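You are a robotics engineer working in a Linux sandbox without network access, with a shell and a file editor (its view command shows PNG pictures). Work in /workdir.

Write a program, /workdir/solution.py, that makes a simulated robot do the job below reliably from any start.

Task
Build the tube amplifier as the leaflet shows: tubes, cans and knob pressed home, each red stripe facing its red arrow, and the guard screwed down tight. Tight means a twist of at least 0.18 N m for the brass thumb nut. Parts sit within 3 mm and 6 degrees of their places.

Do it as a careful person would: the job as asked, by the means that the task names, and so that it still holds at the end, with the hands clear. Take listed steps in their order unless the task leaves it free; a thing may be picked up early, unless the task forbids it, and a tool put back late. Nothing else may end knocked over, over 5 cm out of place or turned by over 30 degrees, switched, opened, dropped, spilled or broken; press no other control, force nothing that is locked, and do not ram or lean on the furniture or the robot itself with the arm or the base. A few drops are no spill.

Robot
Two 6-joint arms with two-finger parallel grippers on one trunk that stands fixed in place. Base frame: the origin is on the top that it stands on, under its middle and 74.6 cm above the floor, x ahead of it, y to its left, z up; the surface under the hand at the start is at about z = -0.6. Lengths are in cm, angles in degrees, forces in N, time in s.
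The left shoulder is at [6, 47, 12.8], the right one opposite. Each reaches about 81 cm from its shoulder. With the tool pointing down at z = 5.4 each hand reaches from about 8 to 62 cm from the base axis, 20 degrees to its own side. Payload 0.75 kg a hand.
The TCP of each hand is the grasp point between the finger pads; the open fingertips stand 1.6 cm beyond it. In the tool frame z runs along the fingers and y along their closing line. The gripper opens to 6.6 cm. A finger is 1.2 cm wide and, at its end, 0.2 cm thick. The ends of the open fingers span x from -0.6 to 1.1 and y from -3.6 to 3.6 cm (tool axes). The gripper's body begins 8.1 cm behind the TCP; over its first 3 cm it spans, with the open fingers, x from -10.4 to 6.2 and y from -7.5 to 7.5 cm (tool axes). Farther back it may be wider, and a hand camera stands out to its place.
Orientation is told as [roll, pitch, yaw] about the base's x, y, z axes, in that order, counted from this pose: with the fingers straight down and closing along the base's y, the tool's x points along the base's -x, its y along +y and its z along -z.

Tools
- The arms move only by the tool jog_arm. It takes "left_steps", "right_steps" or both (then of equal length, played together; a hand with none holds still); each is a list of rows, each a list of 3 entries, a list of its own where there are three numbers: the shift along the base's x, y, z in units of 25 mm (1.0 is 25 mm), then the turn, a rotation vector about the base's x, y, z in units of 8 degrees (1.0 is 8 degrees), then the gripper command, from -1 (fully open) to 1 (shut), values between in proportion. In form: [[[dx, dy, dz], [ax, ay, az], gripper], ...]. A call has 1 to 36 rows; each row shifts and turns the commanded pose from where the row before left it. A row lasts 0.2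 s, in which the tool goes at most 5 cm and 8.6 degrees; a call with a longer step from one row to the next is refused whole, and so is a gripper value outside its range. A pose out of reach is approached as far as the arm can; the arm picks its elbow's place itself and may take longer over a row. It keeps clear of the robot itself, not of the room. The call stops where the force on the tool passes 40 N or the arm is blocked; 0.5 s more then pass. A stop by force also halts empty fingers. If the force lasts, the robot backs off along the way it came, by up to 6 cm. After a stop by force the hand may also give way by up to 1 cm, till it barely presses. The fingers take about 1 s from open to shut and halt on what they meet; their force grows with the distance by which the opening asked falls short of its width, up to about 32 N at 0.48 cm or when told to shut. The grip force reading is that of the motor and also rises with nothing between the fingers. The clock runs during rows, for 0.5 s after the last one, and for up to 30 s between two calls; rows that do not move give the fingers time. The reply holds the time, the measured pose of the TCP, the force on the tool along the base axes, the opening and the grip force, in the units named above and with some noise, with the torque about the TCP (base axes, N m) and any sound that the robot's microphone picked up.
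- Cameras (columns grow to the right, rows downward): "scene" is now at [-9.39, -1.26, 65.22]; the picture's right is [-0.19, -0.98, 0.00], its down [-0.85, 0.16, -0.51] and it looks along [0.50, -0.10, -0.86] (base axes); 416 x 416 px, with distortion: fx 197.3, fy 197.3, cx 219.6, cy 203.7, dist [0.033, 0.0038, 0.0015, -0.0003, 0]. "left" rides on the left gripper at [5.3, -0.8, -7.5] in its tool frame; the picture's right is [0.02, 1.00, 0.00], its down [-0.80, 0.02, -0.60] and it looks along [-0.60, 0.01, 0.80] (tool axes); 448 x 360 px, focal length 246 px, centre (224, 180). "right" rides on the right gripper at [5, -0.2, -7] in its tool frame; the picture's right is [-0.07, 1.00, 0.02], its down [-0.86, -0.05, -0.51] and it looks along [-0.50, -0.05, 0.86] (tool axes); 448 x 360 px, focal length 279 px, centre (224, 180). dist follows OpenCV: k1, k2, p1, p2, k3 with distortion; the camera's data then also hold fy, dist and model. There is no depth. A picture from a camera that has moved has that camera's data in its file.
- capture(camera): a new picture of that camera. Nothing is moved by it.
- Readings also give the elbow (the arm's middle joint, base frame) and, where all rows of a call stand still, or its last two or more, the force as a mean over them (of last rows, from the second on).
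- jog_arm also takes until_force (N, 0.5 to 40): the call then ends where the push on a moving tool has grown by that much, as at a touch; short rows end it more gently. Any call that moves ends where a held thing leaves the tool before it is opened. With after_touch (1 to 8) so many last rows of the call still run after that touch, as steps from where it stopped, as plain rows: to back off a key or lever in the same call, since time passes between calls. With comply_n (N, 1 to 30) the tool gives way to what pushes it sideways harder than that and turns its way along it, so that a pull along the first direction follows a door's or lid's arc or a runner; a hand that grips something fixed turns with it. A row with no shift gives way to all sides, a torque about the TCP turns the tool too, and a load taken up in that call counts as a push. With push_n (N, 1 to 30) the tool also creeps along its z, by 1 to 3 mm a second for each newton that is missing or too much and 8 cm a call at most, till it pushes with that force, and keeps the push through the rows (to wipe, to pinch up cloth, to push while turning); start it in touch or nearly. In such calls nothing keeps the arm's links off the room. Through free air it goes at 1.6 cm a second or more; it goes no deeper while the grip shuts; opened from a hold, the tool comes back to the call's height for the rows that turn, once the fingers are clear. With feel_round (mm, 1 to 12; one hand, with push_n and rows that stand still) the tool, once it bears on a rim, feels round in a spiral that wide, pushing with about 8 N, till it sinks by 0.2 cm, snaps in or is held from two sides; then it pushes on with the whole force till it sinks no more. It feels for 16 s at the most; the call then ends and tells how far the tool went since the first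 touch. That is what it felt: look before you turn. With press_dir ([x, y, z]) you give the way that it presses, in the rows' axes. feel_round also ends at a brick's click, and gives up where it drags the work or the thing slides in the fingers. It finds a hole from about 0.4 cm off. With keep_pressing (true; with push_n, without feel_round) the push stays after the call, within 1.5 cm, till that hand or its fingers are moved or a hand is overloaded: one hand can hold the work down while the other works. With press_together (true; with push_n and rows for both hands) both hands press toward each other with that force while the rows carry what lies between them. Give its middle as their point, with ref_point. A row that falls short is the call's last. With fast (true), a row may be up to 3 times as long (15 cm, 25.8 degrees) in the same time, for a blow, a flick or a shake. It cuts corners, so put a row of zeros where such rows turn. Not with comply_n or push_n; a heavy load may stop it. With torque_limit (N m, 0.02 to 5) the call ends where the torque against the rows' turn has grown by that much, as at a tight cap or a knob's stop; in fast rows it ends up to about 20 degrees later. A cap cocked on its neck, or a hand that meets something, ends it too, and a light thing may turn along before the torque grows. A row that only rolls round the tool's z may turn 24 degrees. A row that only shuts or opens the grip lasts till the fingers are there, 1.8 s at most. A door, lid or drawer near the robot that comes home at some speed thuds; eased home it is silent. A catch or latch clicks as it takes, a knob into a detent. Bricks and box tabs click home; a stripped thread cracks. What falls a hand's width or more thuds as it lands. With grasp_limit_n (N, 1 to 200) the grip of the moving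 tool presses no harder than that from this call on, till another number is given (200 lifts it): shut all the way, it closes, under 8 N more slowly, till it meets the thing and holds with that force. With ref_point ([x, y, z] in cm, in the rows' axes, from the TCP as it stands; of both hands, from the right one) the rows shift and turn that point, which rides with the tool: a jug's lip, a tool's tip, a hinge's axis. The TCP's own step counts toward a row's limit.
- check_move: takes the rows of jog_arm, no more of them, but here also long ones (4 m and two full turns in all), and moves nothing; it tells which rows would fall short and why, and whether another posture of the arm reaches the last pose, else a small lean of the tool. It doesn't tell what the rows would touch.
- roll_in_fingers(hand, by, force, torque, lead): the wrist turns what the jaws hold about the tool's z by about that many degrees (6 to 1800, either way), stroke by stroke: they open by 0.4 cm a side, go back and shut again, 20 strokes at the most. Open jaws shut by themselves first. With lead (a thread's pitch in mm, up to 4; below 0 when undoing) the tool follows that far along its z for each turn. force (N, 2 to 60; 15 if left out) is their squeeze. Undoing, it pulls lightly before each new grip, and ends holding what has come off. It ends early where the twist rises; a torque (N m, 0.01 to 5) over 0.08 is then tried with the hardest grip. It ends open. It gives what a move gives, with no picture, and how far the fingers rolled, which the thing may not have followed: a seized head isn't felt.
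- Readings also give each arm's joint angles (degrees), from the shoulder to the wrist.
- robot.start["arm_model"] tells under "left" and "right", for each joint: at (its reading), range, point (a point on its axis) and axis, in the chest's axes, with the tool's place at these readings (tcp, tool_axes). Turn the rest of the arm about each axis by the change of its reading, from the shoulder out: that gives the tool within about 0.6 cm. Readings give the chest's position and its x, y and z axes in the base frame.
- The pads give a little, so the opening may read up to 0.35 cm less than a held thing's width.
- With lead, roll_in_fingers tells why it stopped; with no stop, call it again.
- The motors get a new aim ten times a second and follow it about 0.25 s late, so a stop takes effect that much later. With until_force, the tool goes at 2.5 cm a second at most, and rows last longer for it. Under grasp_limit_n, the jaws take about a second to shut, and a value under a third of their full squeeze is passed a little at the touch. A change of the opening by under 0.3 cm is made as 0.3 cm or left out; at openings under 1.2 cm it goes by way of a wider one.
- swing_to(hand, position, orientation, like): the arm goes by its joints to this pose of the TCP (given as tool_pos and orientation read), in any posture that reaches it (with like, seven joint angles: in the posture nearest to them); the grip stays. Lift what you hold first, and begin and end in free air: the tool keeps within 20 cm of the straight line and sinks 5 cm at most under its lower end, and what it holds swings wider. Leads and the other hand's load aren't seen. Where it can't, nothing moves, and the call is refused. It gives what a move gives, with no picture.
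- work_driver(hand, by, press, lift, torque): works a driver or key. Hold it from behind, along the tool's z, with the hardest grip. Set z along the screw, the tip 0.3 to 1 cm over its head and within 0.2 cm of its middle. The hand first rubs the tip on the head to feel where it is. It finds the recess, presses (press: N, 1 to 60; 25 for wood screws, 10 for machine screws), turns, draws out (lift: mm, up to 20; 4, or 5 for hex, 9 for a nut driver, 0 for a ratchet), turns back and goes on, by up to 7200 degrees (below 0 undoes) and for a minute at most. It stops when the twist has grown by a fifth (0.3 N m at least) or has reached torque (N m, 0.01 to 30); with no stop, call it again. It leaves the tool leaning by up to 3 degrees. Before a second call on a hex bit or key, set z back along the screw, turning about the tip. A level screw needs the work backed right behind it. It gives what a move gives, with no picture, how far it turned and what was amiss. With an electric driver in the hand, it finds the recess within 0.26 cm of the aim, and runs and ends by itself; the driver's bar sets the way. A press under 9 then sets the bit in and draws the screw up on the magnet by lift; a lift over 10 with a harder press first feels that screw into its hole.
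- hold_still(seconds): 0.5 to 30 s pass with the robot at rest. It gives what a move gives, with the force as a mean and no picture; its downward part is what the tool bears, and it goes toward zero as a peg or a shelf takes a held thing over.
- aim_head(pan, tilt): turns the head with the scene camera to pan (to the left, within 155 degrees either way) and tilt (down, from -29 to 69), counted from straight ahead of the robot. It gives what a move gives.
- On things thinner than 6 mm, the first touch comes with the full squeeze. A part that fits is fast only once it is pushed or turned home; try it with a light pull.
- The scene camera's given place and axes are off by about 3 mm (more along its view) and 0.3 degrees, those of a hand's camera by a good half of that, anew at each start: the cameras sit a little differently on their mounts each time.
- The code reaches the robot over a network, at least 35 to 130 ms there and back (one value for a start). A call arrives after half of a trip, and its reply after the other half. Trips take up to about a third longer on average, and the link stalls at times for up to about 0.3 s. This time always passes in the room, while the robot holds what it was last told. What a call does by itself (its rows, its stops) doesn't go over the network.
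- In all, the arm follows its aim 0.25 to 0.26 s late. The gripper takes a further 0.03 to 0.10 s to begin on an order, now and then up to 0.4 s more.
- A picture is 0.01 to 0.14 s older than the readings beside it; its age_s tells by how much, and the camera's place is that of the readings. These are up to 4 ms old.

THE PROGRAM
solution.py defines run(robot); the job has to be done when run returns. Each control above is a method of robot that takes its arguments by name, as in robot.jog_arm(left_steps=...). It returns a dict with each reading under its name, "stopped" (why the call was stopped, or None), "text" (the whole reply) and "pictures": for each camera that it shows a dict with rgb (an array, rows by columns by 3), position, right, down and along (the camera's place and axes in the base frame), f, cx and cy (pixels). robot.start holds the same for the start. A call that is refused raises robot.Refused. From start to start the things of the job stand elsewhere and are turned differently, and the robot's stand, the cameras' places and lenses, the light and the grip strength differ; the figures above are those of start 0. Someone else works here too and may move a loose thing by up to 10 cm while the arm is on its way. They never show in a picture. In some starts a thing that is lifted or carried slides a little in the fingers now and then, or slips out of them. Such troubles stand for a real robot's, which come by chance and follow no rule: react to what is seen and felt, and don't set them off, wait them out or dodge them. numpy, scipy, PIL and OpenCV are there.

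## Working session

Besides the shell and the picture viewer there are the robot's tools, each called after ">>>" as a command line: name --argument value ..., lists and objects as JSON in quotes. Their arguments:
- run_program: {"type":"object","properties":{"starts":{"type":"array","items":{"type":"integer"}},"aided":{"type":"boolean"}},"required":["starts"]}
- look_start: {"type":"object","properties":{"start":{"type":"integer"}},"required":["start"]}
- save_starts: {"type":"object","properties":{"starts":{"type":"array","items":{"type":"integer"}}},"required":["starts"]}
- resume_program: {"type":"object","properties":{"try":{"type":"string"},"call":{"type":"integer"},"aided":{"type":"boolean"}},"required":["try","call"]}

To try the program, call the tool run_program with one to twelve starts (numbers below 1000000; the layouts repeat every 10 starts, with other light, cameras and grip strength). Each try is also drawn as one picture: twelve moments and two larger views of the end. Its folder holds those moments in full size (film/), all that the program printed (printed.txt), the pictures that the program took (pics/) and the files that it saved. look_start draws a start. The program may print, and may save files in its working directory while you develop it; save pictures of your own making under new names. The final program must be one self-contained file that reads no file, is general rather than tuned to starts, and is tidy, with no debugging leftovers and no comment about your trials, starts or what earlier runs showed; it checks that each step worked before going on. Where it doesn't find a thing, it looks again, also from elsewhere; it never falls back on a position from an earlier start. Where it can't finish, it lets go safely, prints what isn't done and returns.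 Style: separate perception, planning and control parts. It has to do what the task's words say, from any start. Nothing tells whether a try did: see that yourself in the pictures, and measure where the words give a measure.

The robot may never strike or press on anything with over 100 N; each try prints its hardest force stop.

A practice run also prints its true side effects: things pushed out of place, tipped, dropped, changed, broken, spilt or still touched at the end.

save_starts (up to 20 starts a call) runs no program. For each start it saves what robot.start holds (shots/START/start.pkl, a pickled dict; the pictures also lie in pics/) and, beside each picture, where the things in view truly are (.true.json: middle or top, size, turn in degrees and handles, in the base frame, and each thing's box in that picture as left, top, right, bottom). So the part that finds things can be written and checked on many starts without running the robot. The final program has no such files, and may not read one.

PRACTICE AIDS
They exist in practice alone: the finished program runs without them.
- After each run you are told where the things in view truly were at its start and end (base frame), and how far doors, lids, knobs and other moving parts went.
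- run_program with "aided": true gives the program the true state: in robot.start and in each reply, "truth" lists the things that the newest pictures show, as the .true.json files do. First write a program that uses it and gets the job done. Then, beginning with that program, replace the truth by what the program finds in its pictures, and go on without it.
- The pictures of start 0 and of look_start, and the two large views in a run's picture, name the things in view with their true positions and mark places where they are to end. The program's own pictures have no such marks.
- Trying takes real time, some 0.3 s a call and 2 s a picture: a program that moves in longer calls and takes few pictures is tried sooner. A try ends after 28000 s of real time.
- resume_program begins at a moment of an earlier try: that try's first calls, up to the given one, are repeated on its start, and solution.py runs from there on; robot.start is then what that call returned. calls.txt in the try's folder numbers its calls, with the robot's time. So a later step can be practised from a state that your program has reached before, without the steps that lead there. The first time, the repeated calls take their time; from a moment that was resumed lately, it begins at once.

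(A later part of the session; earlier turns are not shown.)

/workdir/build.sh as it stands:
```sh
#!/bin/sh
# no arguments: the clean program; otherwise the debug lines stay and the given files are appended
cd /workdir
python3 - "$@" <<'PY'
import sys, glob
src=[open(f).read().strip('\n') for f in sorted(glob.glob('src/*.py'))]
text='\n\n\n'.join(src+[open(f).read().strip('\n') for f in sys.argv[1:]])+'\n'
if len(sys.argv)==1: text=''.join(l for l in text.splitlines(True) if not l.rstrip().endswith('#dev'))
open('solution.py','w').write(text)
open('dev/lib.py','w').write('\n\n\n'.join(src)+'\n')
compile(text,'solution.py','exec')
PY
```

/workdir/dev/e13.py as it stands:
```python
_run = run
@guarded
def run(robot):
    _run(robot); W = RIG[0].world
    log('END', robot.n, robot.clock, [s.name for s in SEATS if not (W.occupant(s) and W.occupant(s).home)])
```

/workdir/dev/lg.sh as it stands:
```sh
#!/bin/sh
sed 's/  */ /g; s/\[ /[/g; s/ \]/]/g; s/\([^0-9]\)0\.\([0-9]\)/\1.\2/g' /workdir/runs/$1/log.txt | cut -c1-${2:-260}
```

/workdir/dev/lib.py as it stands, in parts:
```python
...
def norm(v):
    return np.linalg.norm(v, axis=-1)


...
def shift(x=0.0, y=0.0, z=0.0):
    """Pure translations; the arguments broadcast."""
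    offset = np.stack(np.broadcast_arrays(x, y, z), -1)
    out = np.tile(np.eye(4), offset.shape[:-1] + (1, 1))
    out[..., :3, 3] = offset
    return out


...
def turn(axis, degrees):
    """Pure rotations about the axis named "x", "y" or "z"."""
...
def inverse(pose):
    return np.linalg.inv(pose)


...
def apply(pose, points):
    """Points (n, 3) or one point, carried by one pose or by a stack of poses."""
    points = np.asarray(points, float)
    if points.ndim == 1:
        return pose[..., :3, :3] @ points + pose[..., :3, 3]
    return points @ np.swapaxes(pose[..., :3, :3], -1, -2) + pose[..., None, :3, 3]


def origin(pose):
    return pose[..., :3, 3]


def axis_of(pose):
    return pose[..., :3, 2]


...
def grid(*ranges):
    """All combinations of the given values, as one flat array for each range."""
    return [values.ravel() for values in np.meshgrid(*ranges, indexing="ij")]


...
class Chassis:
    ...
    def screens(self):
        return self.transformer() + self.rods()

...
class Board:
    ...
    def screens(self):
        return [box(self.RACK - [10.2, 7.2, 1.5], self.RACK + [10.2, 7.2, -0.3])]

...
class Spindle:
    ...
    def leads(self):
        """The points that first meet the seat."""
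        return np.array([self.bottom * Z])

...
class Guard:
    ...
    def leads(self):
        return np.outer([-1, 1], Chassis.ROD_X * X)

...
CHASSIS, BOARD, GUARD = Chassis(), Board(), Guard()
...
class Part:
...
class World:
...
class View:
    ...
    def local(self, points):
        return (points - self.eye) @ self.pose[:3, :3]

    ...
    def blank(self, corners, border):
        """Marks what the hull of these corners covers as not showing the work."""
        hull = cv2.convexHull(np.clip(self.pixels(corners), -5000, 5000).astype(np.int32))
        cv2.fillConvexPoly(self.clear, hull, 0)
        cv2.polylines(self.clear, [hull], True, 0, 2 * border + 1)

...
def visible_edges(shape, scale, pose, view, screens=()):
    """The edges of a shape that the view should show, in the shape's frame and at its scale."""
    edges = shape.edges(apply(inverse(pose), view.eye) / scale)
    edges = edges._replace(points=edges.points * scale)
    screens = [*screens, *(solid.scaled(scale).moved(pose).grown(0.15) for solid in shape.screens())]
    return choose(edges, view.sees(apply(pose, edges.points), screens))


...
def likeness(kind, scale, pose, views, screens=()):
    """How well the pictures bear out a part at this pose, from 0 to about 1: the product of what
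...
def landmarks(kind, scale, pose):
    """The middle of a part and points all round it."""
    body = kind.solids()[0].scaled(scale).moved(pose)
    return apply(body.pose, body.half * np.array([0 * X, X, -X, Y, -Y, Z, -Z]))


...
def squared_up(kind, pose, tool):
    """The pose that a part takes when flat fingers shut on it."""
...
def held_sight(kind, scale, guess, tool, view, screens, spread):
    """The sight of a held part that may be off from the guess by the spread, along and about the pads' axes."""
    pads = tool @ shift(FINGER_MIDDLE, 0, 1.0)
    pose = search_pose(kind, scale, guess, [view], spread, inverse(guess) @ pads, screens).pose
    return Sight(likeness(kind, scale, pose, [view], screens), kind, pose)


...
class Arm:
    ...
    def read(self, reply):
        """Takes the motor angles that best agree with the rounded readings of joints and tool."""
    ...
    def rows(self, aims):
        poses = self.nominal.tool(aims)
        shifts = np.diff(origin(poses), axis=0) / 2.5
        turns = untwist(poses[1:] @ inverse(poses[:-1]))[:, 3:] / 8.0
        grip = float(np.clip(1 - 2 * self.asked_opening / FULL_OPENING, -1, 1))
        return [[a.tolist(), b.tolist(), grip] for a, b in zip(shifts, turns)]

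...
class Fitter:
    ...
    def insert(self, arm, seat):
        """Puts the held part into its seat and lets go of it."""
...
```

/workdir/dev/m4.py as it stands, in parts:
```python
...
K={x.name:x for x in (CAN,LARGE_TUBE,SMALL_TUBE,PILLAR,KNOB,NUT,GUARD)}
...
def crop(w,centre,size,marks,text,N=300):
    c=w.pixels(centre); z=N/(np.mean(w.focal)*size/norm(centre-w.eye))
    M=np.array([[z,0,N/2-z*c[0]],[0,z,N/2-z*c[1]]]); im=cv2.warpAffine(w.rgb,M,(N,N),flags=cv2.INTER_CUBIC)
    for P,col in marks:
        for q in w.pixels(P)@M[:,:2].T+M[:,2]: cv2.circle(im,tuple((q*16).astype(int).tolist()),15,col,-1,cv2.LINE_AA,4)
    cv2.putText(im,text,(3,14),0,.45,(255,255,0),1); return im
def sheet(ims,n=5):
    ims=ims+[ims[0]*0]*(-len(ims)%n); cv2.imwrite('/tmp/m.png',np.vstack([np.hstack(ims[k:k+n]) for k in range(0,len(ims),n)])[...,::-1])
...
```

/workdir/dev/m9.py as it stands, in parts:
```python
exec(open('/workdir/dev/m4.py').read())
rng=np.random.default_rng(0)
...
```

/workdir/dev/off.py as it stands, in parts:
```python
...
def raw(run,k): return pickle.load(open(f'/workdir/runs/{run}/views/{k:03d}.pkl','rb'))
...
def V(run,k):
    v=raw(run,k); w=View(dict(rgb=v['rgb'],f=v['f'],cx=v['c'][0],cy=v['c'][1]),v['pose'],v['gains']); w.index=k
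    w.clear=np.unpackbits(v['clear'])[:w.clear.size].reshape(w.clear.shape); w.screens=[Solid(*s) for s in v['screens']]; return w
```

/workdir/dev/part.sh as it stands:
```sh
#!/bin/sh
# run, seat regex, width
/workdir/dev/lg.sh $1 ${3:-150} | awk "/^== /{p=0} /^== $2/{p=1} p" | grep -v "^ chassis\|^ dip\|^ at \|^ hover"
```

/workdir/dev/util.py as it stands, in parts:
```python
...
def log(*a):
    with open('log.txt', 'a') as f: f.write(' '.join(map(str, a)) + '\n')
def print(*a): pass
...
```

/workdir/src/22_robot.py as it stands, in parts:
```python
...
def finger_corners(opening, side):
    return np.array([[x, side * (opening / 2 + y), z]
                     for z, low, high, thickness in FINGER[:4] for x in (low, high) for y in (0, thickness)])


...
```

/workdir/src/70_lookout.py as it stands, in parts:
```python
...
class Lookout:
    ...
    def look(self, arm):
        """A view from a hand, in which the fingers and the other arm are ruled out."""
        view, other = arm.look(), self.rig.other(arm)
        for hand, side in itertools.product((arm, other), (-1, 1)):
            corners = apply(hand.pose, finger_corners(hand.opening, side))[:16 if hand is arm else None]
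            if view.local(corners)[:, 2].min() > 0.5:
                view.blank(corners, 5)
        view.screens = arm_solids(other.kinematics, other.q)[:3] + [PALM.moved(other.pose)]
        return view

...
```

```bash
cd /workdir && cat > dev/m11.py <<'E'
"""m11.py 028s41:179 ... : held part as believed (magenta) and steady fit (cyan), with likeness clues"""
exec(open('/workdir/dev/m4.py').read())
ims=[]
for a in sys.argv[1:]:
    r,k=a.split(':'); r=r.replace('s','_start'); k=int(k); v=raw(r,k); w=V(r,k); sc=v['scale']
    name,pose,own=[(p[0],p[1],p[3]) for p in v['parts'] if p[3] or p[4]][0]; kind=K[name]; tool=v['tool' if own else 'other']
    W=World(sc,v['chassis'],v['board'],[Part(K[p[0]],p[1]) for p in v['parts'] if not (p[3] or p[4])]); scr=W.screens()
    s=held_sight(kind,sc,pose,tool,w,scr,np.hypot([0.15, 0.06, 0.15, 0.6, 2, 0.6],(0 if own else .25)*np.repeat([1,3],3)))
    c=likeness.clues; print(a,round(s.likeness,2),(c[:,0]/c[:,1]).round(2),c[0,1])
    ims.append(crop(w,landmarks(kind,sc,pose)[0],2.2*kind.length+2,[(apply(p,visible_edges(kind,sc,p,w,scr).points),col) for p,col in ((pose,(255,0,255)),(s.pose,(0,255,255)))],a,370))
sheet(ims,4)
E
python3 dev/m11.py 028s41:179 028s49:116 028s41:32 028s41:34 028s40:51 028s40:96 028s46:51 028s46:62 028s46:63 028s42:32 028s49:33 028s49:34
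```

```text
028s41:179 0.0 [-0.03  0.75  0.33  1.    1.  ] 27.0
028s49:116 0.0 [0.33 0.   0.33 1.   1.  ] 45.0
028s41:32 0.01 [0.37 0.02 0.33 1.   1.  ] 30.0
028s41:34 0.01 [0.01 0.64 0.55 1.   1.  ] 23.0
028s40:51 0.02 [0.16 0.06 0.31 1.   1.  ] 22.0
028s40:96 0.0 [-0.04  0.89  0.33  1.    1.  ] 47.0
028s46:51 0.01 [0.02 0.23 0.33 1.   1.  ] 50.0
028s46:62 0.0 [-0.16  0.07  0.33  1.    1.  ] 55.0
028s46:63 0.0 [-0.09  0.38  0.1   1.    1.  ] 35.0
028s42:32 0.11 [0.45 0.18 0.18 1.   1.  ] 35.0
028s49:33 0.16 [0.45 0.2  0.33 1.   1.  ] 39.0
028s49:34 0.08 [0.24 0.23 0.18 1.   1.  ] 30.0
```

View /tmp/m.png

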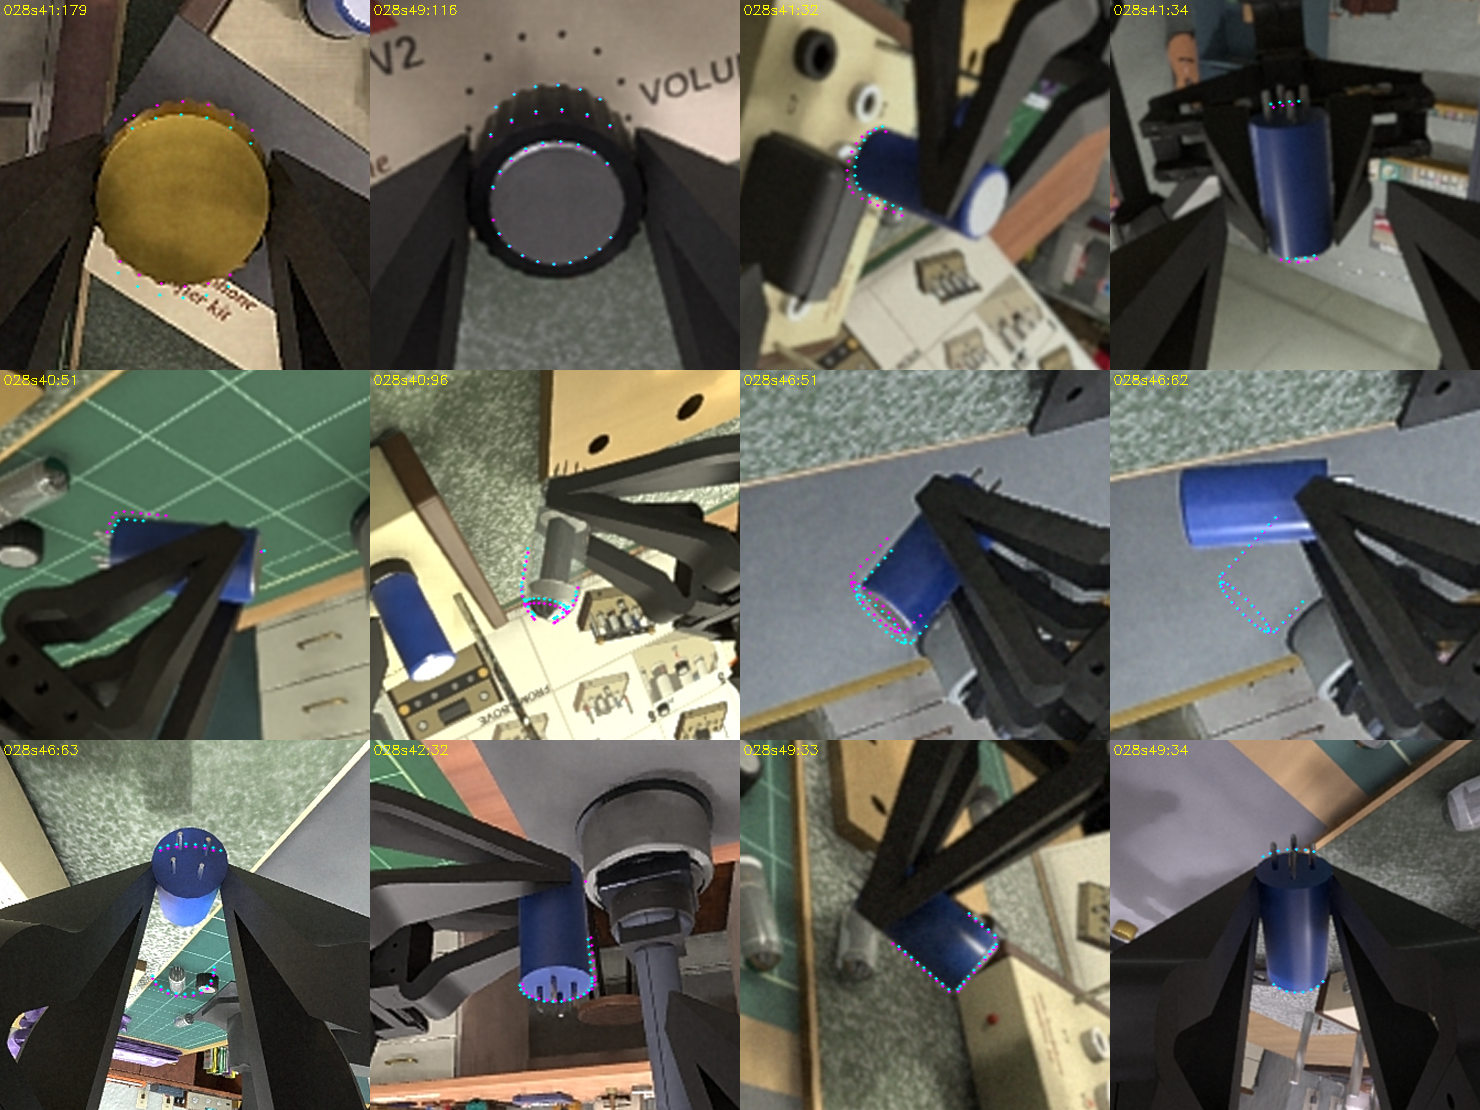

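```bash
cd /workdir && cat > dev/m12.py <<'E'
import re,glob,sys,numpy as np
np.set_printoptions(precision=2,suppress=True,linewidth=200)
R={}
for f in sorted(glob.glob(f'/workdir/runs/{sys.argv[1]}_*/log.txt')):
    for l in open(f):
        if l.startswith('== '): seat=l.split()[1]
        m=re.match(r'\s+hold (\d+) \[(.*?)\] ([\d. ]+) (\d) err \[(.*?)\] \[(.*?)\]',l)
        if m:
            a,b=[np.array(m[k].split(),float) for k in (5,6)]
            if np.isfinite(a).all(): R.setdefault((seat,m[4]),[]).append((f.split('/')[3][-2:]+':'+m[1],m[3],a,b,np.array(m[2].split(),float)))
for k,v in R.items():
    A=np.abs([np.r_[x[2],x[3]] for x in v]); A[:,[3,7]]=np.minimum(A[:,[3,7]],abs(180-A[:,[3,7]]))
    print(k,len(v),'before',np.percentile(A[:,:4],90,axis=0),'after',np.percentile(A[:,4:],90,axis=0))
    for x,a in zip(v,A):
        if max(a[[0,2,4,6]])>.55 or max(a[[3,7]])>6: print('     ',x[0],x[1],x[2],x[3],x[4][[0,2,4]])
E
python3 dev/m12.py 028 | sed 's/  */ /g'
```

```text
('can', '2') 67 before [0.2 0.2 0.2 1.9] after [0.2 0.2 0.2 1.46]
 46:62 0.0 0.11 0.0 [ -0.4 0. -1.8 -42.7] [ -0.5 0. -0.3 -23.7] [ 0. 1.13 19.05]
 46:66 0.0 0.0 0.0 [ -0.5 0. -1.8 -42.9] [ -0.4 0. -1.8 -43.2] [ 0.05 -0.03 -0.27]
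('large', '2') 87 before [0.3 0.2 0.2 3.8] after [0.3 0.2 0.2 4.58]
 33:63 0.71 0.63 0.74 [ 0.1 0.1 -0.1 7.7] [0.1 0.1 0.1 6.9] [-0.05 0.22 1.04]
 33:66 0.4 0.8 0.16 [ 0.1 0. 0. -8.4] [ 0.1 0. 0.1 -4.3] [-0.17 0.23 -4.18]
 41:84 0.17 0.18 0.3 [ 0.3 -0. -0.1 -1.3] [ 1.4 -0. 0.1 -0.4] [ 1.13 0.12 -0.88]
 41:87 0.06 0.52 0.14 [ 0.3 -0. -1.4 -0.6] [ 0.2 -0.1 -0.2 -0.4] [ 0.02 1.22 -0.91]
 41:99 0.43 0.69 0.0 [-0.3 -0. -0. 4.1] [ 0.2 -0. -0.1 7.1] [ 0.49 -0.25 3.67]
 42:88 0.34 0.55 0.0 [ 0. -0. -0.1 3. ] [-0. -0. -0.3 -6.3] [-0.29 -0.08 9.35]
 46:91 0.0 0.12 0.13 [ 0.4 -0. -0.1 -0.4] [ 0.3 -0. -0.2 -10.1] [ 0.1 0.31 10.86]
 49:83 0.62 0.9 0.44 [-0.1 0.1 -0.1 6.1] [-0.2 0. -0.1 4.3] [-0.11 0.04 2. ]
 54:82 0.08 0.25 0.61 [ 0.1 -0.1 -0.1 1.7] [-0. -0.1 0.4 10.4] [-0.28 0.8 -8.76]
 54:85 0.12 0.13 0.0 [ 0.1 -0.4 -0.2 10.1] [ 0. -0.4 -0.2 10. ] [-0.04 0.06 -0.7 ]
 54:87 0.12 0.17 0.0 [-0. -0.4 -0.4 9.8] [-0.2 -0.4 -0.6 10.1] [-0.14 -0.18 -1.81]
 54:89 0.02 0.13 0.0 [ 0.1 -0.4 -0.3 8.9] [ 0.4 -0.4 0. 9.1] [0.23 0.29 1.69]
('small', '2') 58 before [0.2 0.1 0.2 2. ] after [0.2 0.1 0.33 2.63]
 37:84 0.15 0.3 0.05 [ 0.1 0.1 -0. 0.7] [-0.2 0.1 -0.5 8.4] [-0.29 -0.6 -8.18]
 41:111 0.0 0.1 0.0 [ 0.1 -0. -0. 1.3] [ 1.3 -0. -0.4 6.5] [ 1.12 -0.23 -6.36]
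 41:124 0.0 0.27 0.07 [-0.2 0.1 -0.1 3.5] [ 0.3 0.1 -1.2 18.5] [ 0.57 -0.82 15.1 ]
 41:127 0.0 0.99 0.0 [ 1.2 -0. 0.2 -14.6] [ 0.1 -0. 0. -3.7] [-1.35 -0.42 13.33]
 43:130 0.0 0.0 0.0 [0.1 0.1 0.1 0.3] [-0.1 0.1 0.6 0.6] [-0.19 0.55 -0.51]
 43:132 0.0 0.04 0.0 [-0. 0. 0.1 0.1] [-0.2 0. 0.6 0. ] [-0.24 0.53 0.11]
 46:118 0.0 0.15 0.5 [-0.3 -0. -0.1 -0.4] [-0.1 -0. 0.2 11. ] [ 0.17 0.53 12.41]
 54:101 0.0 0.53 0.0 [-0.2 -0. -0.2 -2. ] [-1.2 -0. -0.9 -2.7] [-0.97 -0.7 -0.72]
 54:104 0.64 0.79 0.03 [ 0.3 -0. -0.9 -1.8] [ 0. -0. -0.2 -1.7] [-0.22 0.65 -0.39]
('knob', '1') 22 before [0.1 0.1 0.2 2.96] after [ 0.19 0.1 0.2 13.94]
 41:140 0.01 0.21 [-0. -0. -0.1 0. ] [-0.1 -0. 0.1 14.6] [-0.09 0.14 14.52]
 42:128 0.03 0.17 [-0. -0.1 -0. 2. ] [-0.1 -0.1 0. 14.5] [-0.13 0.07 16.42]
 49:116 0.0 0.22 [ 0.1 0. -0. -1.8] [-0.1 0. 0.3 14.8] [-0.24 0.3 16.78]
 54:124 0.03 0.19 [ 0.1 -0. -0.2 3. ] [ 0. -0. -0. 8.9] [-0.11 0.14 10.98]
('pillar', '2') 43 before [0.2 0.1 0.2 0.8] after [0.2 0.1 0.38 2.68]
 37:133 0.0 0.34 0.61 [-0.1 0.1 0. 0.8] [-0.6 0.1 -0.7 8.7] [-0.73 -0.85 -8.82]
 37:135 0.0 0.44 0.0 [-0.6 0.1 -0.6 -6.7] [ 0. 0.1 -1.9 -3. ] [ 0.9 -1.27 7.33]
 40:134 0.05 0.21 0.0 [ 0. -0. 0.1 -0.3] [-0.6 0. -0.6 9. ] [-0.2 -0.5 13.01]
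 46:153 0.2 0.39 0.01 [ 0.1 -0. -0.1 0.2] [-0.2 -0. -0.8 14.3] [ 0.22 -0.42 16.13]
 46:164 0.22 0.57 0.63 [ 0. -0. 0.1 -0.9] [-0.4 -0. 0.4 8.3] [-0.17 0.13 9.27]
('guard', '1') 17 before [0.14 0.2 0.28 0.8 ] after [0.1 0.2 0.38 0.84]
('thumb', '1') 32 before [0.2 0.1 0.29 3.69] after [0.2 0.1 0.2 4.35]
 37:214 0.03 0.18 [ 0. -0. 0.2 -2.9] [ 0.1 0. 0.2 11.1] [ 0.2 0.07 -14.06]
 41:179 0.0 0.25 [ 0.2 -0.1 -0. -0.9] [ 0.1 -0.1 -0.3 11.7] [-0.22 -0.27 12.7 ]
```

```bash
cd /workdir && python3 dev/m11.py 028s54:101 028s41:124 028s37:133 028s46:118 028s41:111 028s54:82 028s37:84 028s40:134 028s46:153 028s46:164 028s41:85 028s33:63
```

```text
028s54:101 0.0 [-0.09  0.95  0.33  1.    1.  ] 53.0
028s41:124 0.0 [-0.27  0.7   0.32  1.    1.  ] 42.0
028s37:133 0.14 [0.08 0.99 0.33 1.   1.  ] 49.0
028s46:118 0.0 [-0.29  0.8   0.41  1.    1.  ] 55.0
028s41:111 0.0 [-0.19  0.41  0.22  1.    1.  ] 45.0
028s54:82 0.08 [0.04 0.57 0.33 1.   1.  ] 59.0
028s37:84 0.15 [0.06 1.   0.33 1.   1.  ] 44.0
028s40:134 0.05 [0.03 0.98 0.33 1.   1.  ] 90.0
028s46:153 0.2 [0.13 0.93 0.33 1.   1.  ] 83.0
028s46:164 0.28 [0.17 0.98 0.33 1.   1.  ] 49.0
028s41:85 0.55 [0.33 0.79 0.33 0.26 1.  ] 50.0
028s33:63 0.71 [0.28 0.85 0.26 1.   1.  ] 65.0
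```

View /tmp/m.png

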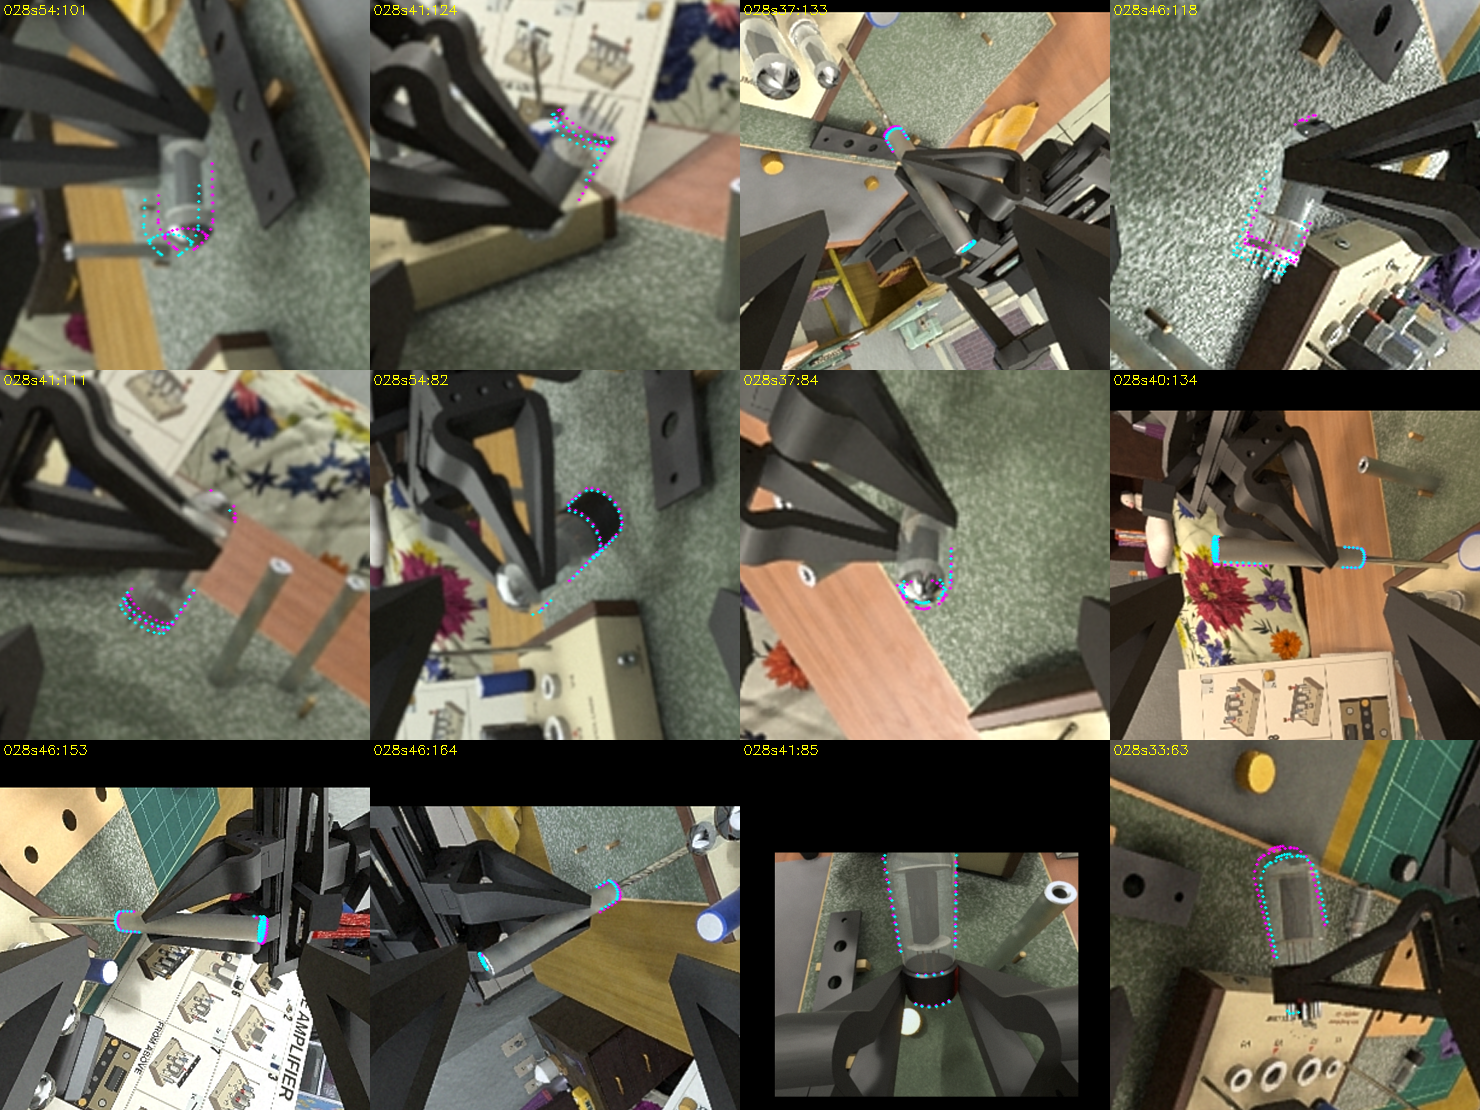

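```bash
cd /workdir && cat src/22_robot.py && sed -n 124,211p src/24_kit.py && sed -n 1,75p src/20_shapes.py && cat > dev/m13.py <<'E'
exec(open('/workdir/dev/m4.py').read())
ims=[]
for a in sys.argv[1:]:
    r,k=a.split(':'); r=r.replace('s','_start'); k=int(k); v=raw(r,k); w=V(r,k); nx=raw(r,k+1)
    w.rgb=w.rgb.copy(); e=cv2.morphologyEx(w.clear,cv2.MORPH_GRADIENT,np.ones((2,2),np.uint8))>0; w.rgb[e]=(255,0,0)
    ims.append(crop(w,origin(v['other'])-2*axis_of(v['other']),18,[(apply(v['other'],finger_corners(nx['opening'],s)),c) for s,c in ((-1,(0,255,255)),(1,(255,255,0)))],a,490))
sheet(ims,3)
E
python3 dev/m13.py 028s41:124 028s46:164 028s54:82 028s40:51 028s46:153 028s46:62
```

```text
# ======================================================================================
# Models: the robot
# ======================================================================================

FULL_OPENING = 6.6
PARKED = np.array([0.0, -25.0, 95.0, 0.0, 100.0, 0.0])
# cross-sections of a finger in the tool frame: z, least and greatest x, thickness
FINGER = np.array([[1.6, -0.2, 1.0, 0.25], [0.0, -0.8, 1.4, 0.8], [-2.0, -1.6, 2.0, 1.65],
                   [-4.6, -2.7, 2.8, 2.6], [-7.5, -2.0, 2.0, 2.6]])
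FINGER_MIDDLE = 0.3
# balls (x, y, z, radius) that cover a link with some room to spare
PALM_BALLS = np.array([[x, y, -10.0, 2.4] for x in (-1.1, 1.1) for y in (-6.3, -3.8, -1.3, 1.3, 3.8, 6.3)]
                      + [[5.0, -0.4, -8.2, 2.0], [-4.5, 0, -11.5, 2.6], [-8.2, -1.1, -11.2, 3.2],
                         [-8.2, 1.1, -11.2, 3.2], [0, 0, -13.0, 4.6], [0, 0, -17.0, 4.6], [0, 0, -20.0, 4.6]])
PALM = box([-10.4, -7.5, -14], [6.5, 7.5, -7])
FOREARM_BALLS = np.array([[0, 0, z, 4.6] for z in np.arange(0.0, 27.0, 4.3)])


def finger_corners(opening, side):
    return np.array([[x, side * (opening / 2 + y), z]
                     for z, low, high, thickness in FINGER[:4] for x in (low, high) for y in (0, thickness)])


def finger_balls(opening):
    balls = []
    for z in (1.42, 1.0, 0.45, -0.25, -1.2, -2.4, -4.2, -6.2):
        low, high, thickness = (np.interp(-z, -FINGER[:, 0], FINGER[:, k]) for k in (1, 2, 3))
        radius = thickness / 2
        balls += [[x, side * (opening / 2 + radius), z, radius * 1.1] for side in (-1, 1)
                  for x in np.linspace(low + radius * 0.8, high - radius * 0.8, 3)]
    return np.array(balls)


def hand_balls(opening):
    return np.concatenate([finger_balls(opening), PALM_BALLS])


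def arm_solids(kinematics, q):
    """A roomy hull of an arm, for the other one to keep clear of."""
    _, upper, fore, _, wrist, tool = kinematics.links(q)
    hand = [box([-4, -7.5, -7], [4, 7.5, 3]), PALM.grown(1.0)]
    return [beam(origin(upper), origin(fore), 7), beam(origin(fore), origin(wrist), 5.5),
            beam(origin(wrist), apply(tool, -12 * Z), 5.5)] + [solid.moved(tool) for solid in hand]


# the head's post and the turrets of the arms
STAND = [post(-2, 0, 7, -2, 5), post(-3, 0, 7, 5, 80)] + [
    solid for y in (-47, 47) for solid in (post(6, y, 9.0, -2, 2.2), post(6, y, 7.5, 0, 17))]
class Spindle:
    """A part that is round about its z axis, with the origin in the face on which it is seated.

    `profile` lists height, radius, and the finish of the surface from the entry before up to
    there (None for a mirror). `plainness` is how well a clear picture of it scores, and `doubt` the
    share of that which other things reach too. `rests` weighs lying, standing and standing on its
    head. `wires` is the height at which copper shows through glass.
    """

    def __init__(self, name, profile, plainness, rests, pins=None, wires=None, bore=None, keyed=False):
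        self.name, self.profile, self.keyed = name, profile, keyed
        self.plainness, self.doubt, self.rests = plainness, 0.13 if wires else 0.3, rests
        self.pins, self.wires, self.bore = pins, wires, bore
        self.length = max(z for z, _, _ in profile)
        self.radius = max(r for _, r, _ in profile)
        self.bottom = -pins.length if pins else 0.0
        self.squat = self.length < 2 * self.radius
        self.slender = not self.squat

    def bands(self):
        return [(z0, r0, z1, r1, finish) for (z0, r0, _), (z1, r1, finish) in zip(self.profile, self.profile[1:])]

    def radius_at(self, height):
        return max(r0 for z0, r0, z1, _, _ in self.bands() if z0 <= height <= z1)

    def symmetries(self):
        rolls = turn("z", np.arange(0, 360, 15))
        reversible = self.bore and self.bore.depth == self.length
        return np.concatenate([rolls, shift(z=self.length) @ turn("x", 180) @ rolls]) if reversible else rolls

    def leads(self):
        """The points that first meet the seat."""
        return np.array([self.bottom * Z])

    def balls(self):
        return np.array([[0, 0, z, 1.15 * self.radius] for z in np.linspace(
            self.bottom + 0.6 * self.radius, self.length - 0.6 * self.radius, int(self.length / self.radius))])

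    def edges(self, eye):
        edges, faces = [], []
        bearing, distance = heading(eye), max(norm(eye[:2]), 1e-6)
        around = turn("z", bearing + np.arange(7.5, 360, 15))[:, :3, 0]
        for z0, r0, z1, r1, finish in self.bands():
            radial, axial = unit([z1 - z0, r0 - r1])
            faces.append((radial * around + axial * Z, finish))
            cosine = (radial * r0 + axial * (z0 - eye[2])) / max(radial * distance, 1e-6)
            if finish and abs(cosine) < 1 and z1 - z0 > 0.25:
                for out in turn("z", bearing + np.degrees(np.arccos(cosine)) * np.array([-1, 1]))[:, :3, 0]:
                    count = int(np.ceil((z1 - z0) * distance / norm(eye) / 0.3))
                    edges.append(line_edge(r0 * out + z0 * Z, r1 * out + z1 * Z, out, -finish.contrast, count))
        for (z, r, _), (below, lower), (above, upper) in zip(self.profile[1:], faces, faces[1:]):
            points = r * around + z * Z
            first, second = (dot(unit(eye - points), normals) > 0.1 for normals in (below, above))
            rims = [(first & ~second, below + above, lower and lower.contrast),
                    (second & ~first, below + above, upper and upper.contrast)]
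            if lower is not upper:
                change = (upper.contrast if upper else 0) - (lower.contrast if lower else 0)
                rims.append((first & second, np.cross(np.cross(Z, around), below + above), change))
            edges += [choose(Edges(points, np.cross(Z, around), outward, np.tile(-colour, (len(points), 1))), shown)
                      for shown, outward, colour in rims if colour is not None]
        return join(edges)

    def skin(self, eye):
        """For each band that shows, its finish, points that face the eye, and how much it counts."""
        around = turn("z", heading(eye) + np.arange(0, 360, 30))[:, :3, 0]
        patches = []
        for z0, r0, z1, r1, finish in self.bands():
            width = np.hypot(z1 - z0, r1 - r0)
            shares = (np.arange(np.ceil(width / 0.9))[:, None, None] + 0.5) / np.ceil(width / 0.9)
            points = (r0 + shares * (r1 - r0)) * around + (z0 + shares * (z1 - z0)) * Z
            shown = dot(unit(eye - points), (z1 - z0) * around + (r0 - r1) * Z) > 0.4 * width
            if finish not in (None, GETTER) and shown.any():
                patches.append((finish, points[shown], np.sqrt(shown.mean() * width * (r0 + r1))))
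        return patches

    def screens(self):
        return [post(0, 0, min(r0, r1) - 0.22, z0 + 0.2, z1 - 0.2) for z0, r0, z1, r1, _ in self.bands() if z1 - z0 > 1]

    def solids(self):
        pins = [post(0, 0, self.pins.radius, self.bottom, 0)] if self.pins else []
        return [post(0, 0, self.radius, 0, self.length)] + pins

    def attitudes(self):
        """For each way of resting on level ground, its weight and its poses about the origin."""
        lying = turn("z", np.arange(0, 360, 15)) @ shift(-self.length / 2, 0, self.radius) @ turn("y", 90)
        ways = lying, shift(z=[-self.bottom]), shift(z=self.length) @ turn("y", [180])
        return [(chance, poses) for chance, poses in zip(self.rests, ways) if chance]

# ======================================================================================
# Models: edges and solids
# ======================================================================================

# Edge samples of a shape. Across an edge, along `outward`, the picture grows in `colour`, which
# weighs red, green, blue and chroma; a colour of zeros stands for any change.
Edges = namedtuple("Edges", "points tangents outward colour")

ANY_COLOUR = np.zeros(4)
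BRIGHT = np.array([0.33, 0.33, 0.33, 0.0])


class Finish:
    """A kind of surface: the colour by which it stands out, and its shades from dim to bright."""

    def __init__(self, contrast, tolerance, *shades):
        self.contrast = np.array(contrast, float)
        colours = np.column_stack(grid(*[np.arange(2, 256, 4, dtype=np.float32)] * 3))
        misses = []
        for dim, bright in zip(np.array(shades), np.array(shades[1:])):
            share = np.clip((colours - dim) @ (bright - dim) / np.sum((bright - dim) ** 2), 0, 1)
            misses.append(norm(colours - dim - share[:, None] * (bright - dim)))
        spread = tolerance * (0.5 + colours.mean(1) / 200)
        self.chances = (1 / (1 + (np.min(misses, 0) / spread) ** 4)).astype(np.float32).reshape(64, 64, 64)

    def chance(self, rgb):
        """How well colours agree with this finish, from 0 to 1."""
        return self.chances[tuple(np.moveaxis(np.clip(rgb[..., :3], 0, 255).astype(int) // 4, -1, 0))]


def join(edges):
    return Edges(*map(np.concatenate, zip(*edges)))


def choose(edges, keep):
    return Edges(*(values[keep] for values in edges))


def line_edge(start, end, outward, colour, count):
    start, end = np.asarray(start, float), np.asarray(end, float)
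    points = start + (np.arange(count)[:, None] + 0.5) / count * (end - start)
    return Edges(points, *(np.tile(v, (count, 1)).astype(float)
                           for v in (unit(end - start), outward, colour)))


def circle_edge(centre, radius, colour, count):
    outward = turn("z", np.arange(count) * 360.0 / count)[:, :3, 0]
    return Edges(centre + radius * outward, np.cross(Z, outward), outward,
                 np.tile(colour, (count, 1)))


def facing(edges, eye):
    """Cosine between each edge's outward direction and the way to the eye."""
    return dot(unit(eye - edges.points), edges.outward)


def hole_edges(centre, radius, depth, colour, count, eye):
    """The outline of what shows through an upright hole whose top rim is at `centre`."""
    rims = [np.asarray(centre, float), np.asarray(centre, float) - depth * Z]
    edges = []
    for rim, other in (rims, rims[::-1]):
        edge = circle_edge(rim, radius, colour, count)
        rays = eye - edge.points
        crossing = edge.points + rays * ((other[2] - rim[2]) / rays[:, 2:])
        edges.append(choose(edge, norm(crossing - other) < radius))
    return join(edges)


@dataclass
class Solid:
    """A box, or a cylinder about its z axis, given by its middle and its half sizes."""
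    pose: np.ndarray
    half: np.ndarray
    round: bool = False
```

View /tmp/m.png

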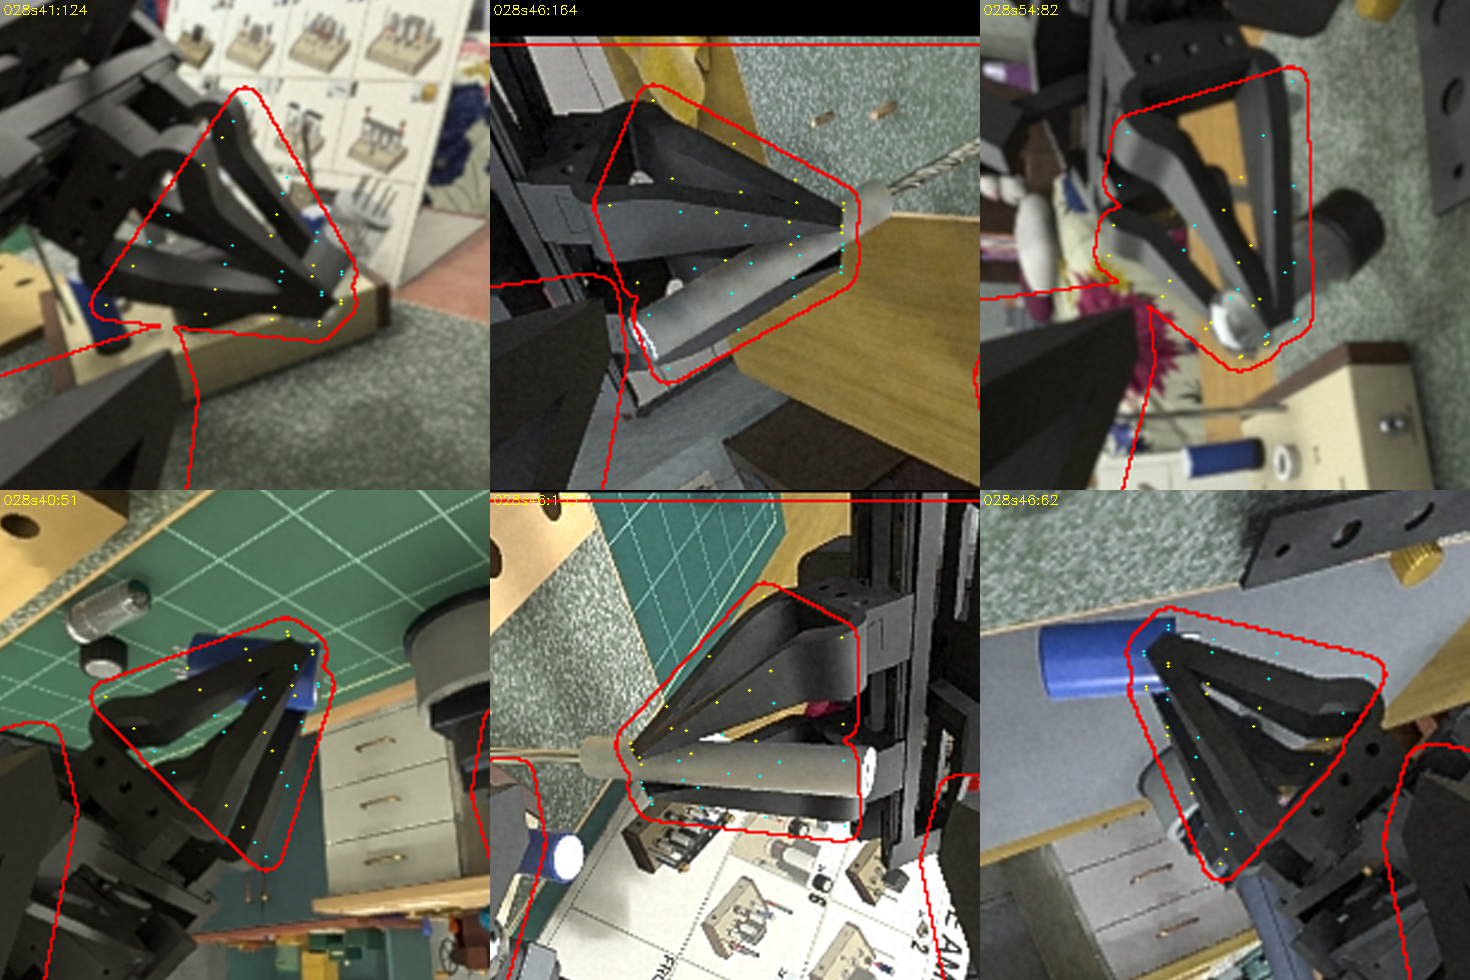

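```bash
cd /workdir && python3 - <<'E'
import sys
sys.path.insert(0,'/workdir/dev'); from ed import *
sub('src/70_lookout.py','''        """A view from a hand, in which the fingers and the other arm are ruled out."""''','''        """A view from a hand. The fingers and the other arm are ruled out in it, except for a finger
        that is behind the part that it holds."""''','''            if view.local(corners)[:, 2].min() > 0.5:
''','''            behind = hand is other and hand.load and side * apply(inverse(hand.pose), view.eye)[1] < hand.opening / 2
            if view.local(corners)[:, 2].min() > 0.5 and not behind:
''')
E
./build.sh dev/util.py dev/e13.py
cat > dev/m14.py <<'E'
exec(open('/workdir/dev/m4.py').read())
from multiprocessing import Pool
def W2(r,k):
    u,v=raw(r,k),raw(r,k+1); w=V(r,k); w.clear[:]=0; w.clear[3:-3,3:-3]=1
    for s in (-1,1):
        w.blank(apply(u['tool'],finger_corners(u['opening'],s)),5)
        if s*apply(inverse(v['tool']),w.eye)[1]>=v['opening']/2: w.blank(apply(v['tool'],finger_corners(v['opening'],s)),5)
    return w
def good():
    for f in sorted(glob.glob('/workdir/runs/028_*/log.txt')):
        for l in open(f):
            m=re.match(r'\s+hold (\d+) \[(.*?)\] ([\d. ]+) (\d) err \[(.*?)\]',l)
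            if m:
                a=np.abs(np.array(m[5].split(),float)); a[3]=min(a[3],abs(180-a[3]))
                if a[:3].max()<=.3 and a[3]<3.1: yield f.split('/')[3],int(m[1]),int(m[4])
def setup(r,k,n):
    v=raw(r,k+n-1); name,pose=[(p[0],p[1]) for p in v['parts'] if p[3]][0]
    W=World(v['scale'],v['chassis'],v['board'],[Part(K[p[0]],p[1]) for p in v['parts'] if not p[3]])
    return K[name],v['scale'],pose,v['tool'],([W2(r,k)] if n==2 else [])+[V(r,k+n-1)],W.screens()
def case(c):
    cv2.setNumThreads(1)
    kind,sc,pose,tool,views,scr=setup(*c); pads=tool@shift(.3,0,1); rng=np.random.default_rng(c[1]); out=[]
    ends=sc*(kind.leads() if kind is GUARD else np.outer([0,kind.length],Z))
    for fake in (0,1):
        g=pose if not fake else pads@turn('y',rng.uniform(-18,18))@inverse(pads)@pose@shift(z=rng.uniform(-1,1)*bool(kind.slender))
        w,o=views[0],views[-1]
        slight,wide=np.hypot([[0.15, 0.06, 0.15, 0.6, 2, 0.6], [0.35, 0.08, 0.35, 0.8, 6, 0.8]],.25*(w is not o)*np.repeat([1,3],3))
        ways,leans=grid([-1,0,1] if kind.slender else [0],[-13,0,13]); rows=[]
        for start,spread in [(g,slight)]+[(s,wide) for s in pads@turn('y',leans)@inverse(pads)@g@shift(z=ways)]:
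            a=held_sight(kind,sc,start,tool,w,scr,spread); ca=likeness.clues.copy(); b,cb=a,ca
            q=squared_up(kind,a.pose,tool)
            if w is not o: b=held_sight(kind,sc,q,tool,o,scr,[0.25, 0.06, 0.2, 0.6, 1.2, 0.6]); cb=likeness.clues.copy()
            rows.append([a.likeness,b.likeness,*ca[0],*cb[0],*[norm(apply(p,ends)-apply(pose,ends)).max() for p in (g,q,b.pose)]])
        out.append((c,kind.name,fake,np.array(rows)))
    return out
if sys.argv[0].endswith('m14.py'):
    with Pool(2) as p: R=sum(p.map(case,list(good()),4),[])
    pickle.dump(R,open('/tmp/slides.pkl','wb')); print(len(R))
E
time OMP_NUM_THREADS=1 OPENBLAS_NUM_THREADS=1 python3 dev/m14.py
```

```text
556
real	3m38.371s
user	7m8.767s
sys	0m0.581s
```

```bash
cd /workdir && sh dev/part.sh 028_start37 "pillar by V4" 130 | head -32; sh dev/part.sh 028_start55 "can C1" 130 | head -90
```

```text
== pillar by V4 822 1465.6 86
 confirm 1.06 [.03 .01 .03] 0
 pick .8 right 45@[-.0,.1,3.2] 3.3 [46.25 -17.44 .25]
 take: off [.02 -.01 -.01 -.15 -.25 .47] .93
 shut 1.22 27.9
 hold 130 [-.08 -.02 .11 -.13 .1 -.09] .89 .9 .38 2 err [-.1 -0. -0. -.1] [-.2 -0. .1 -0.]
 seating cost .7
 rim [-.04 .04 11.92] T[-.1 -.1 12.1] t1 y49
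 felt True [-.04 -.04 9.68] T[-0. -0. 9.8] t1 y49
 hold 133 [-.73 -0. -.85 -.03 -8.82 -0.] .0 .34 .61 2 err [-.1 .1 0. .8] [-.6 .1 -.7 8.7]
 felt True [.05 -.29 9.55] T[-.1 .7 9.6] t9 y50
 hold 135 [.9 .01 -1.27 .21 7.33 .06] .0 .44 .0 2 err [-.6 .1 -.6 -6.7] [0. .1 -1.9 -3.]
 # 891 jog_arm 1579.9 stopped in row 4 (right hand): the force on the tool passed its limit at 41 N (the readings are from after t
 pushed [.08 .02 3.87] T[-.5 1.1 2.6] t6 y51
 released T[-.3 1.5 -0.] t1 y53
 confirm .89 [-.36 .3 -.04] 7
 misfit [.47 -.04 6.54] T[-.3 1.4 -.1] t0 y53
SETBACK 899 98 the pillar by V4 is not home ['secure']
 confirm .65 [.12 .33 .02] 5
 confirm .86 [-.22 .17 -.34] 3
 misfit [.51 -.02 5.27] T[-.3 1.4 -.1] t0 y53
SETBACK 918 102 the pillar by V4 is not home ['secure']
 confirm .93 [.32 -.12 -.25] 10
 confirm .82 [-.26 1.05 -.17] 6
SETBACK 938 106 the pillar by V4 is not in its seat ['secure', 'rests_well']
 confirm .92 [.27 -.16 -.23] 10
 confirm .8 [.32 .07 -.02] 2
 misfit [.6 .04 10.16] T[-.3 1.4 -.1] t0 y53
SETBACK 958 110 the pillar by V4 is not home ['secure']
 confirm .94 [.09 -.16 -.27] 10
 confirm 1.04 [.02 .63 -.1] 4
 misfit [.48 -.06 5.92] T[-.3 1.4 -.1] t0 y53
== can C1 104 184.0 0
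 confirm .61 [0. .01 -0.] 1
 pick 3.6 left 90@[-.1,.0,1.0] 4.5 [44.59 20.71 1.44]
 take: off [.06 .01 .03 .01 -.05 -.02] 1.2
 shut 2.32 25.3
 seating cost inf
 pass 3.9 17@[.0,.0,3.9] [23.65 -12.14 7.06]
 hold 35 [-.03 -.01 -.02 0. -.07 -.02] .22 .25 1.13 2 err [.1 -0. .2 -.9] [.1 -0. .2 -.9]
 take: off [-.01 -.19 -.02 -.04 -.01 .07] .32
 shut 2.32 25.1
 hold 38 [-.06 0. .13 -.01 .15 0.] 1.13 1.14 .8 2 err [0. -0. -.1 -.2] [-0. -0. 0. -.1]
 seating cost 1.3
 rim [-.57 .27 1.05] T[-.5 .1 .9] t3 y70
 felt False [-.01 -.13 1.01] T[-0. -.4 .8] t3 y71
 felt False [.01 .32 .91] T[-0. 0. .8] t6 y70
 felt False [.04 .07 .93] T[-0. -.2 .8] t7 y70
 felt False [-.19 -.06 .97] T[-.2 -.4 .9] t9 y70
 felt False [.12 -.11 .94] T[.1 -.5 .9] t9 y70
 felt False [-.16 -.03 .96] T[-.2 -.4 .9] t10 y70
 felt True [.2 .42 .82] T[.1 0. .8] t11 y70
 pushed [.14 .43 .77] T[.1 .1 .8] t10 y71
 released T[1.6 3.1 -1.5] t97 y59
 confirm .0 [-.02 -.13 .07] 18
SETBACK 273 11 the can C1 is not in its seat ['secure', 'press_home', 'rests_well']
 confirm .0 [-.5 -.47 -.1] 11
 search [(np.float64(.8), [46.4, 1.7, 6.8]), (np.float64(.78), [46.4, 1.8, 6.8]), (np.float64(.27), [50.0, 3.6, 1.7])]
 confirm .57 [.06 .01 -.01] 2
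 pick 3.7 right 90@[-.1,.0,1.0] 4.5 [23.29 -8.68 1.49]
 take: off [-.03 -.01 .03 -.02 .07 .07] .9
 shut 2.32 25.2
 seating cost inf
 pass 3.9 17@[.0,.0,3.9] [30.44 12.67 6.81]
 hold 52 [-.05 0. -.12 -.01 -.27 -0.] .22 .23 .09 2 err [0. -0. -0. .6] [-0. -0. -.2 .4]
 take: off [-0. -.02 .01 .02 -0. -.02] .7
 shut 2.32 25.4
 hold 55 [-.05 0. .14 .07 -.37 .01] .9 .92 .35 2 err [-0. -.1 0. -.8] [-.1 -.1 .2 -.6]
 seating cost 1.3
 rim [.77 -.13 1.25] T[.8 -.1 1.3] t2 y-84
 felt True [-.01 -.18 1.] T[.1 0. 1.1] t10 y-83
 pushed [.04 -.07 .56] T[.1 .1 .8] t12 y-82
 released T[-2.9 -.4 -1.7] t90 y79
 confirm .0 [.02 .1 -.01] 10
SETBACK 379 24 the can C1 is not in its seat ['secure', 'press_home', 'rests_well']
 confirm .0 [-.09 -.12 -.11] 16
 search [(np.float64(.75), [42.9, 1.9, 6.5]), (np.float64(.72), [43.0, 2.0, 6.5]), (np.float64(.67), [42.9, 2.0, 6.4])]
 confirm .48 [.16 .66 -.45] 4
 pick 3.1 left 26@[-.0,.0,3.9] 4.5 [46.54 2.41 6.37]
 take: off [-.12 -.02 -.03 .03 -.07 .01] .52
 shut 2.35 25.0
 hold 69 [-.08 .01 .22 .03 .07 .02] .76 .77 .98 2 err [0. .2 -.1 -.2] [-0. .2 .1 -.2]
 seating cost 2.5
 rim [.72 .14 .78] T[.8 .1 .9] t0 y-56
 felt True [-.02 .07 .36] T[.1 .1 .4] t1 y-57
 pushed [-.01 .2 -.09] T[.1 .1 0.] t2 y-57
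 released T[.1 .1 0.] t2 y-57
 confirm .84 [-.04 0. .07] 2
 misfit [.05 .07 2.32] T[.1 .1 0.] t2 y-57
```

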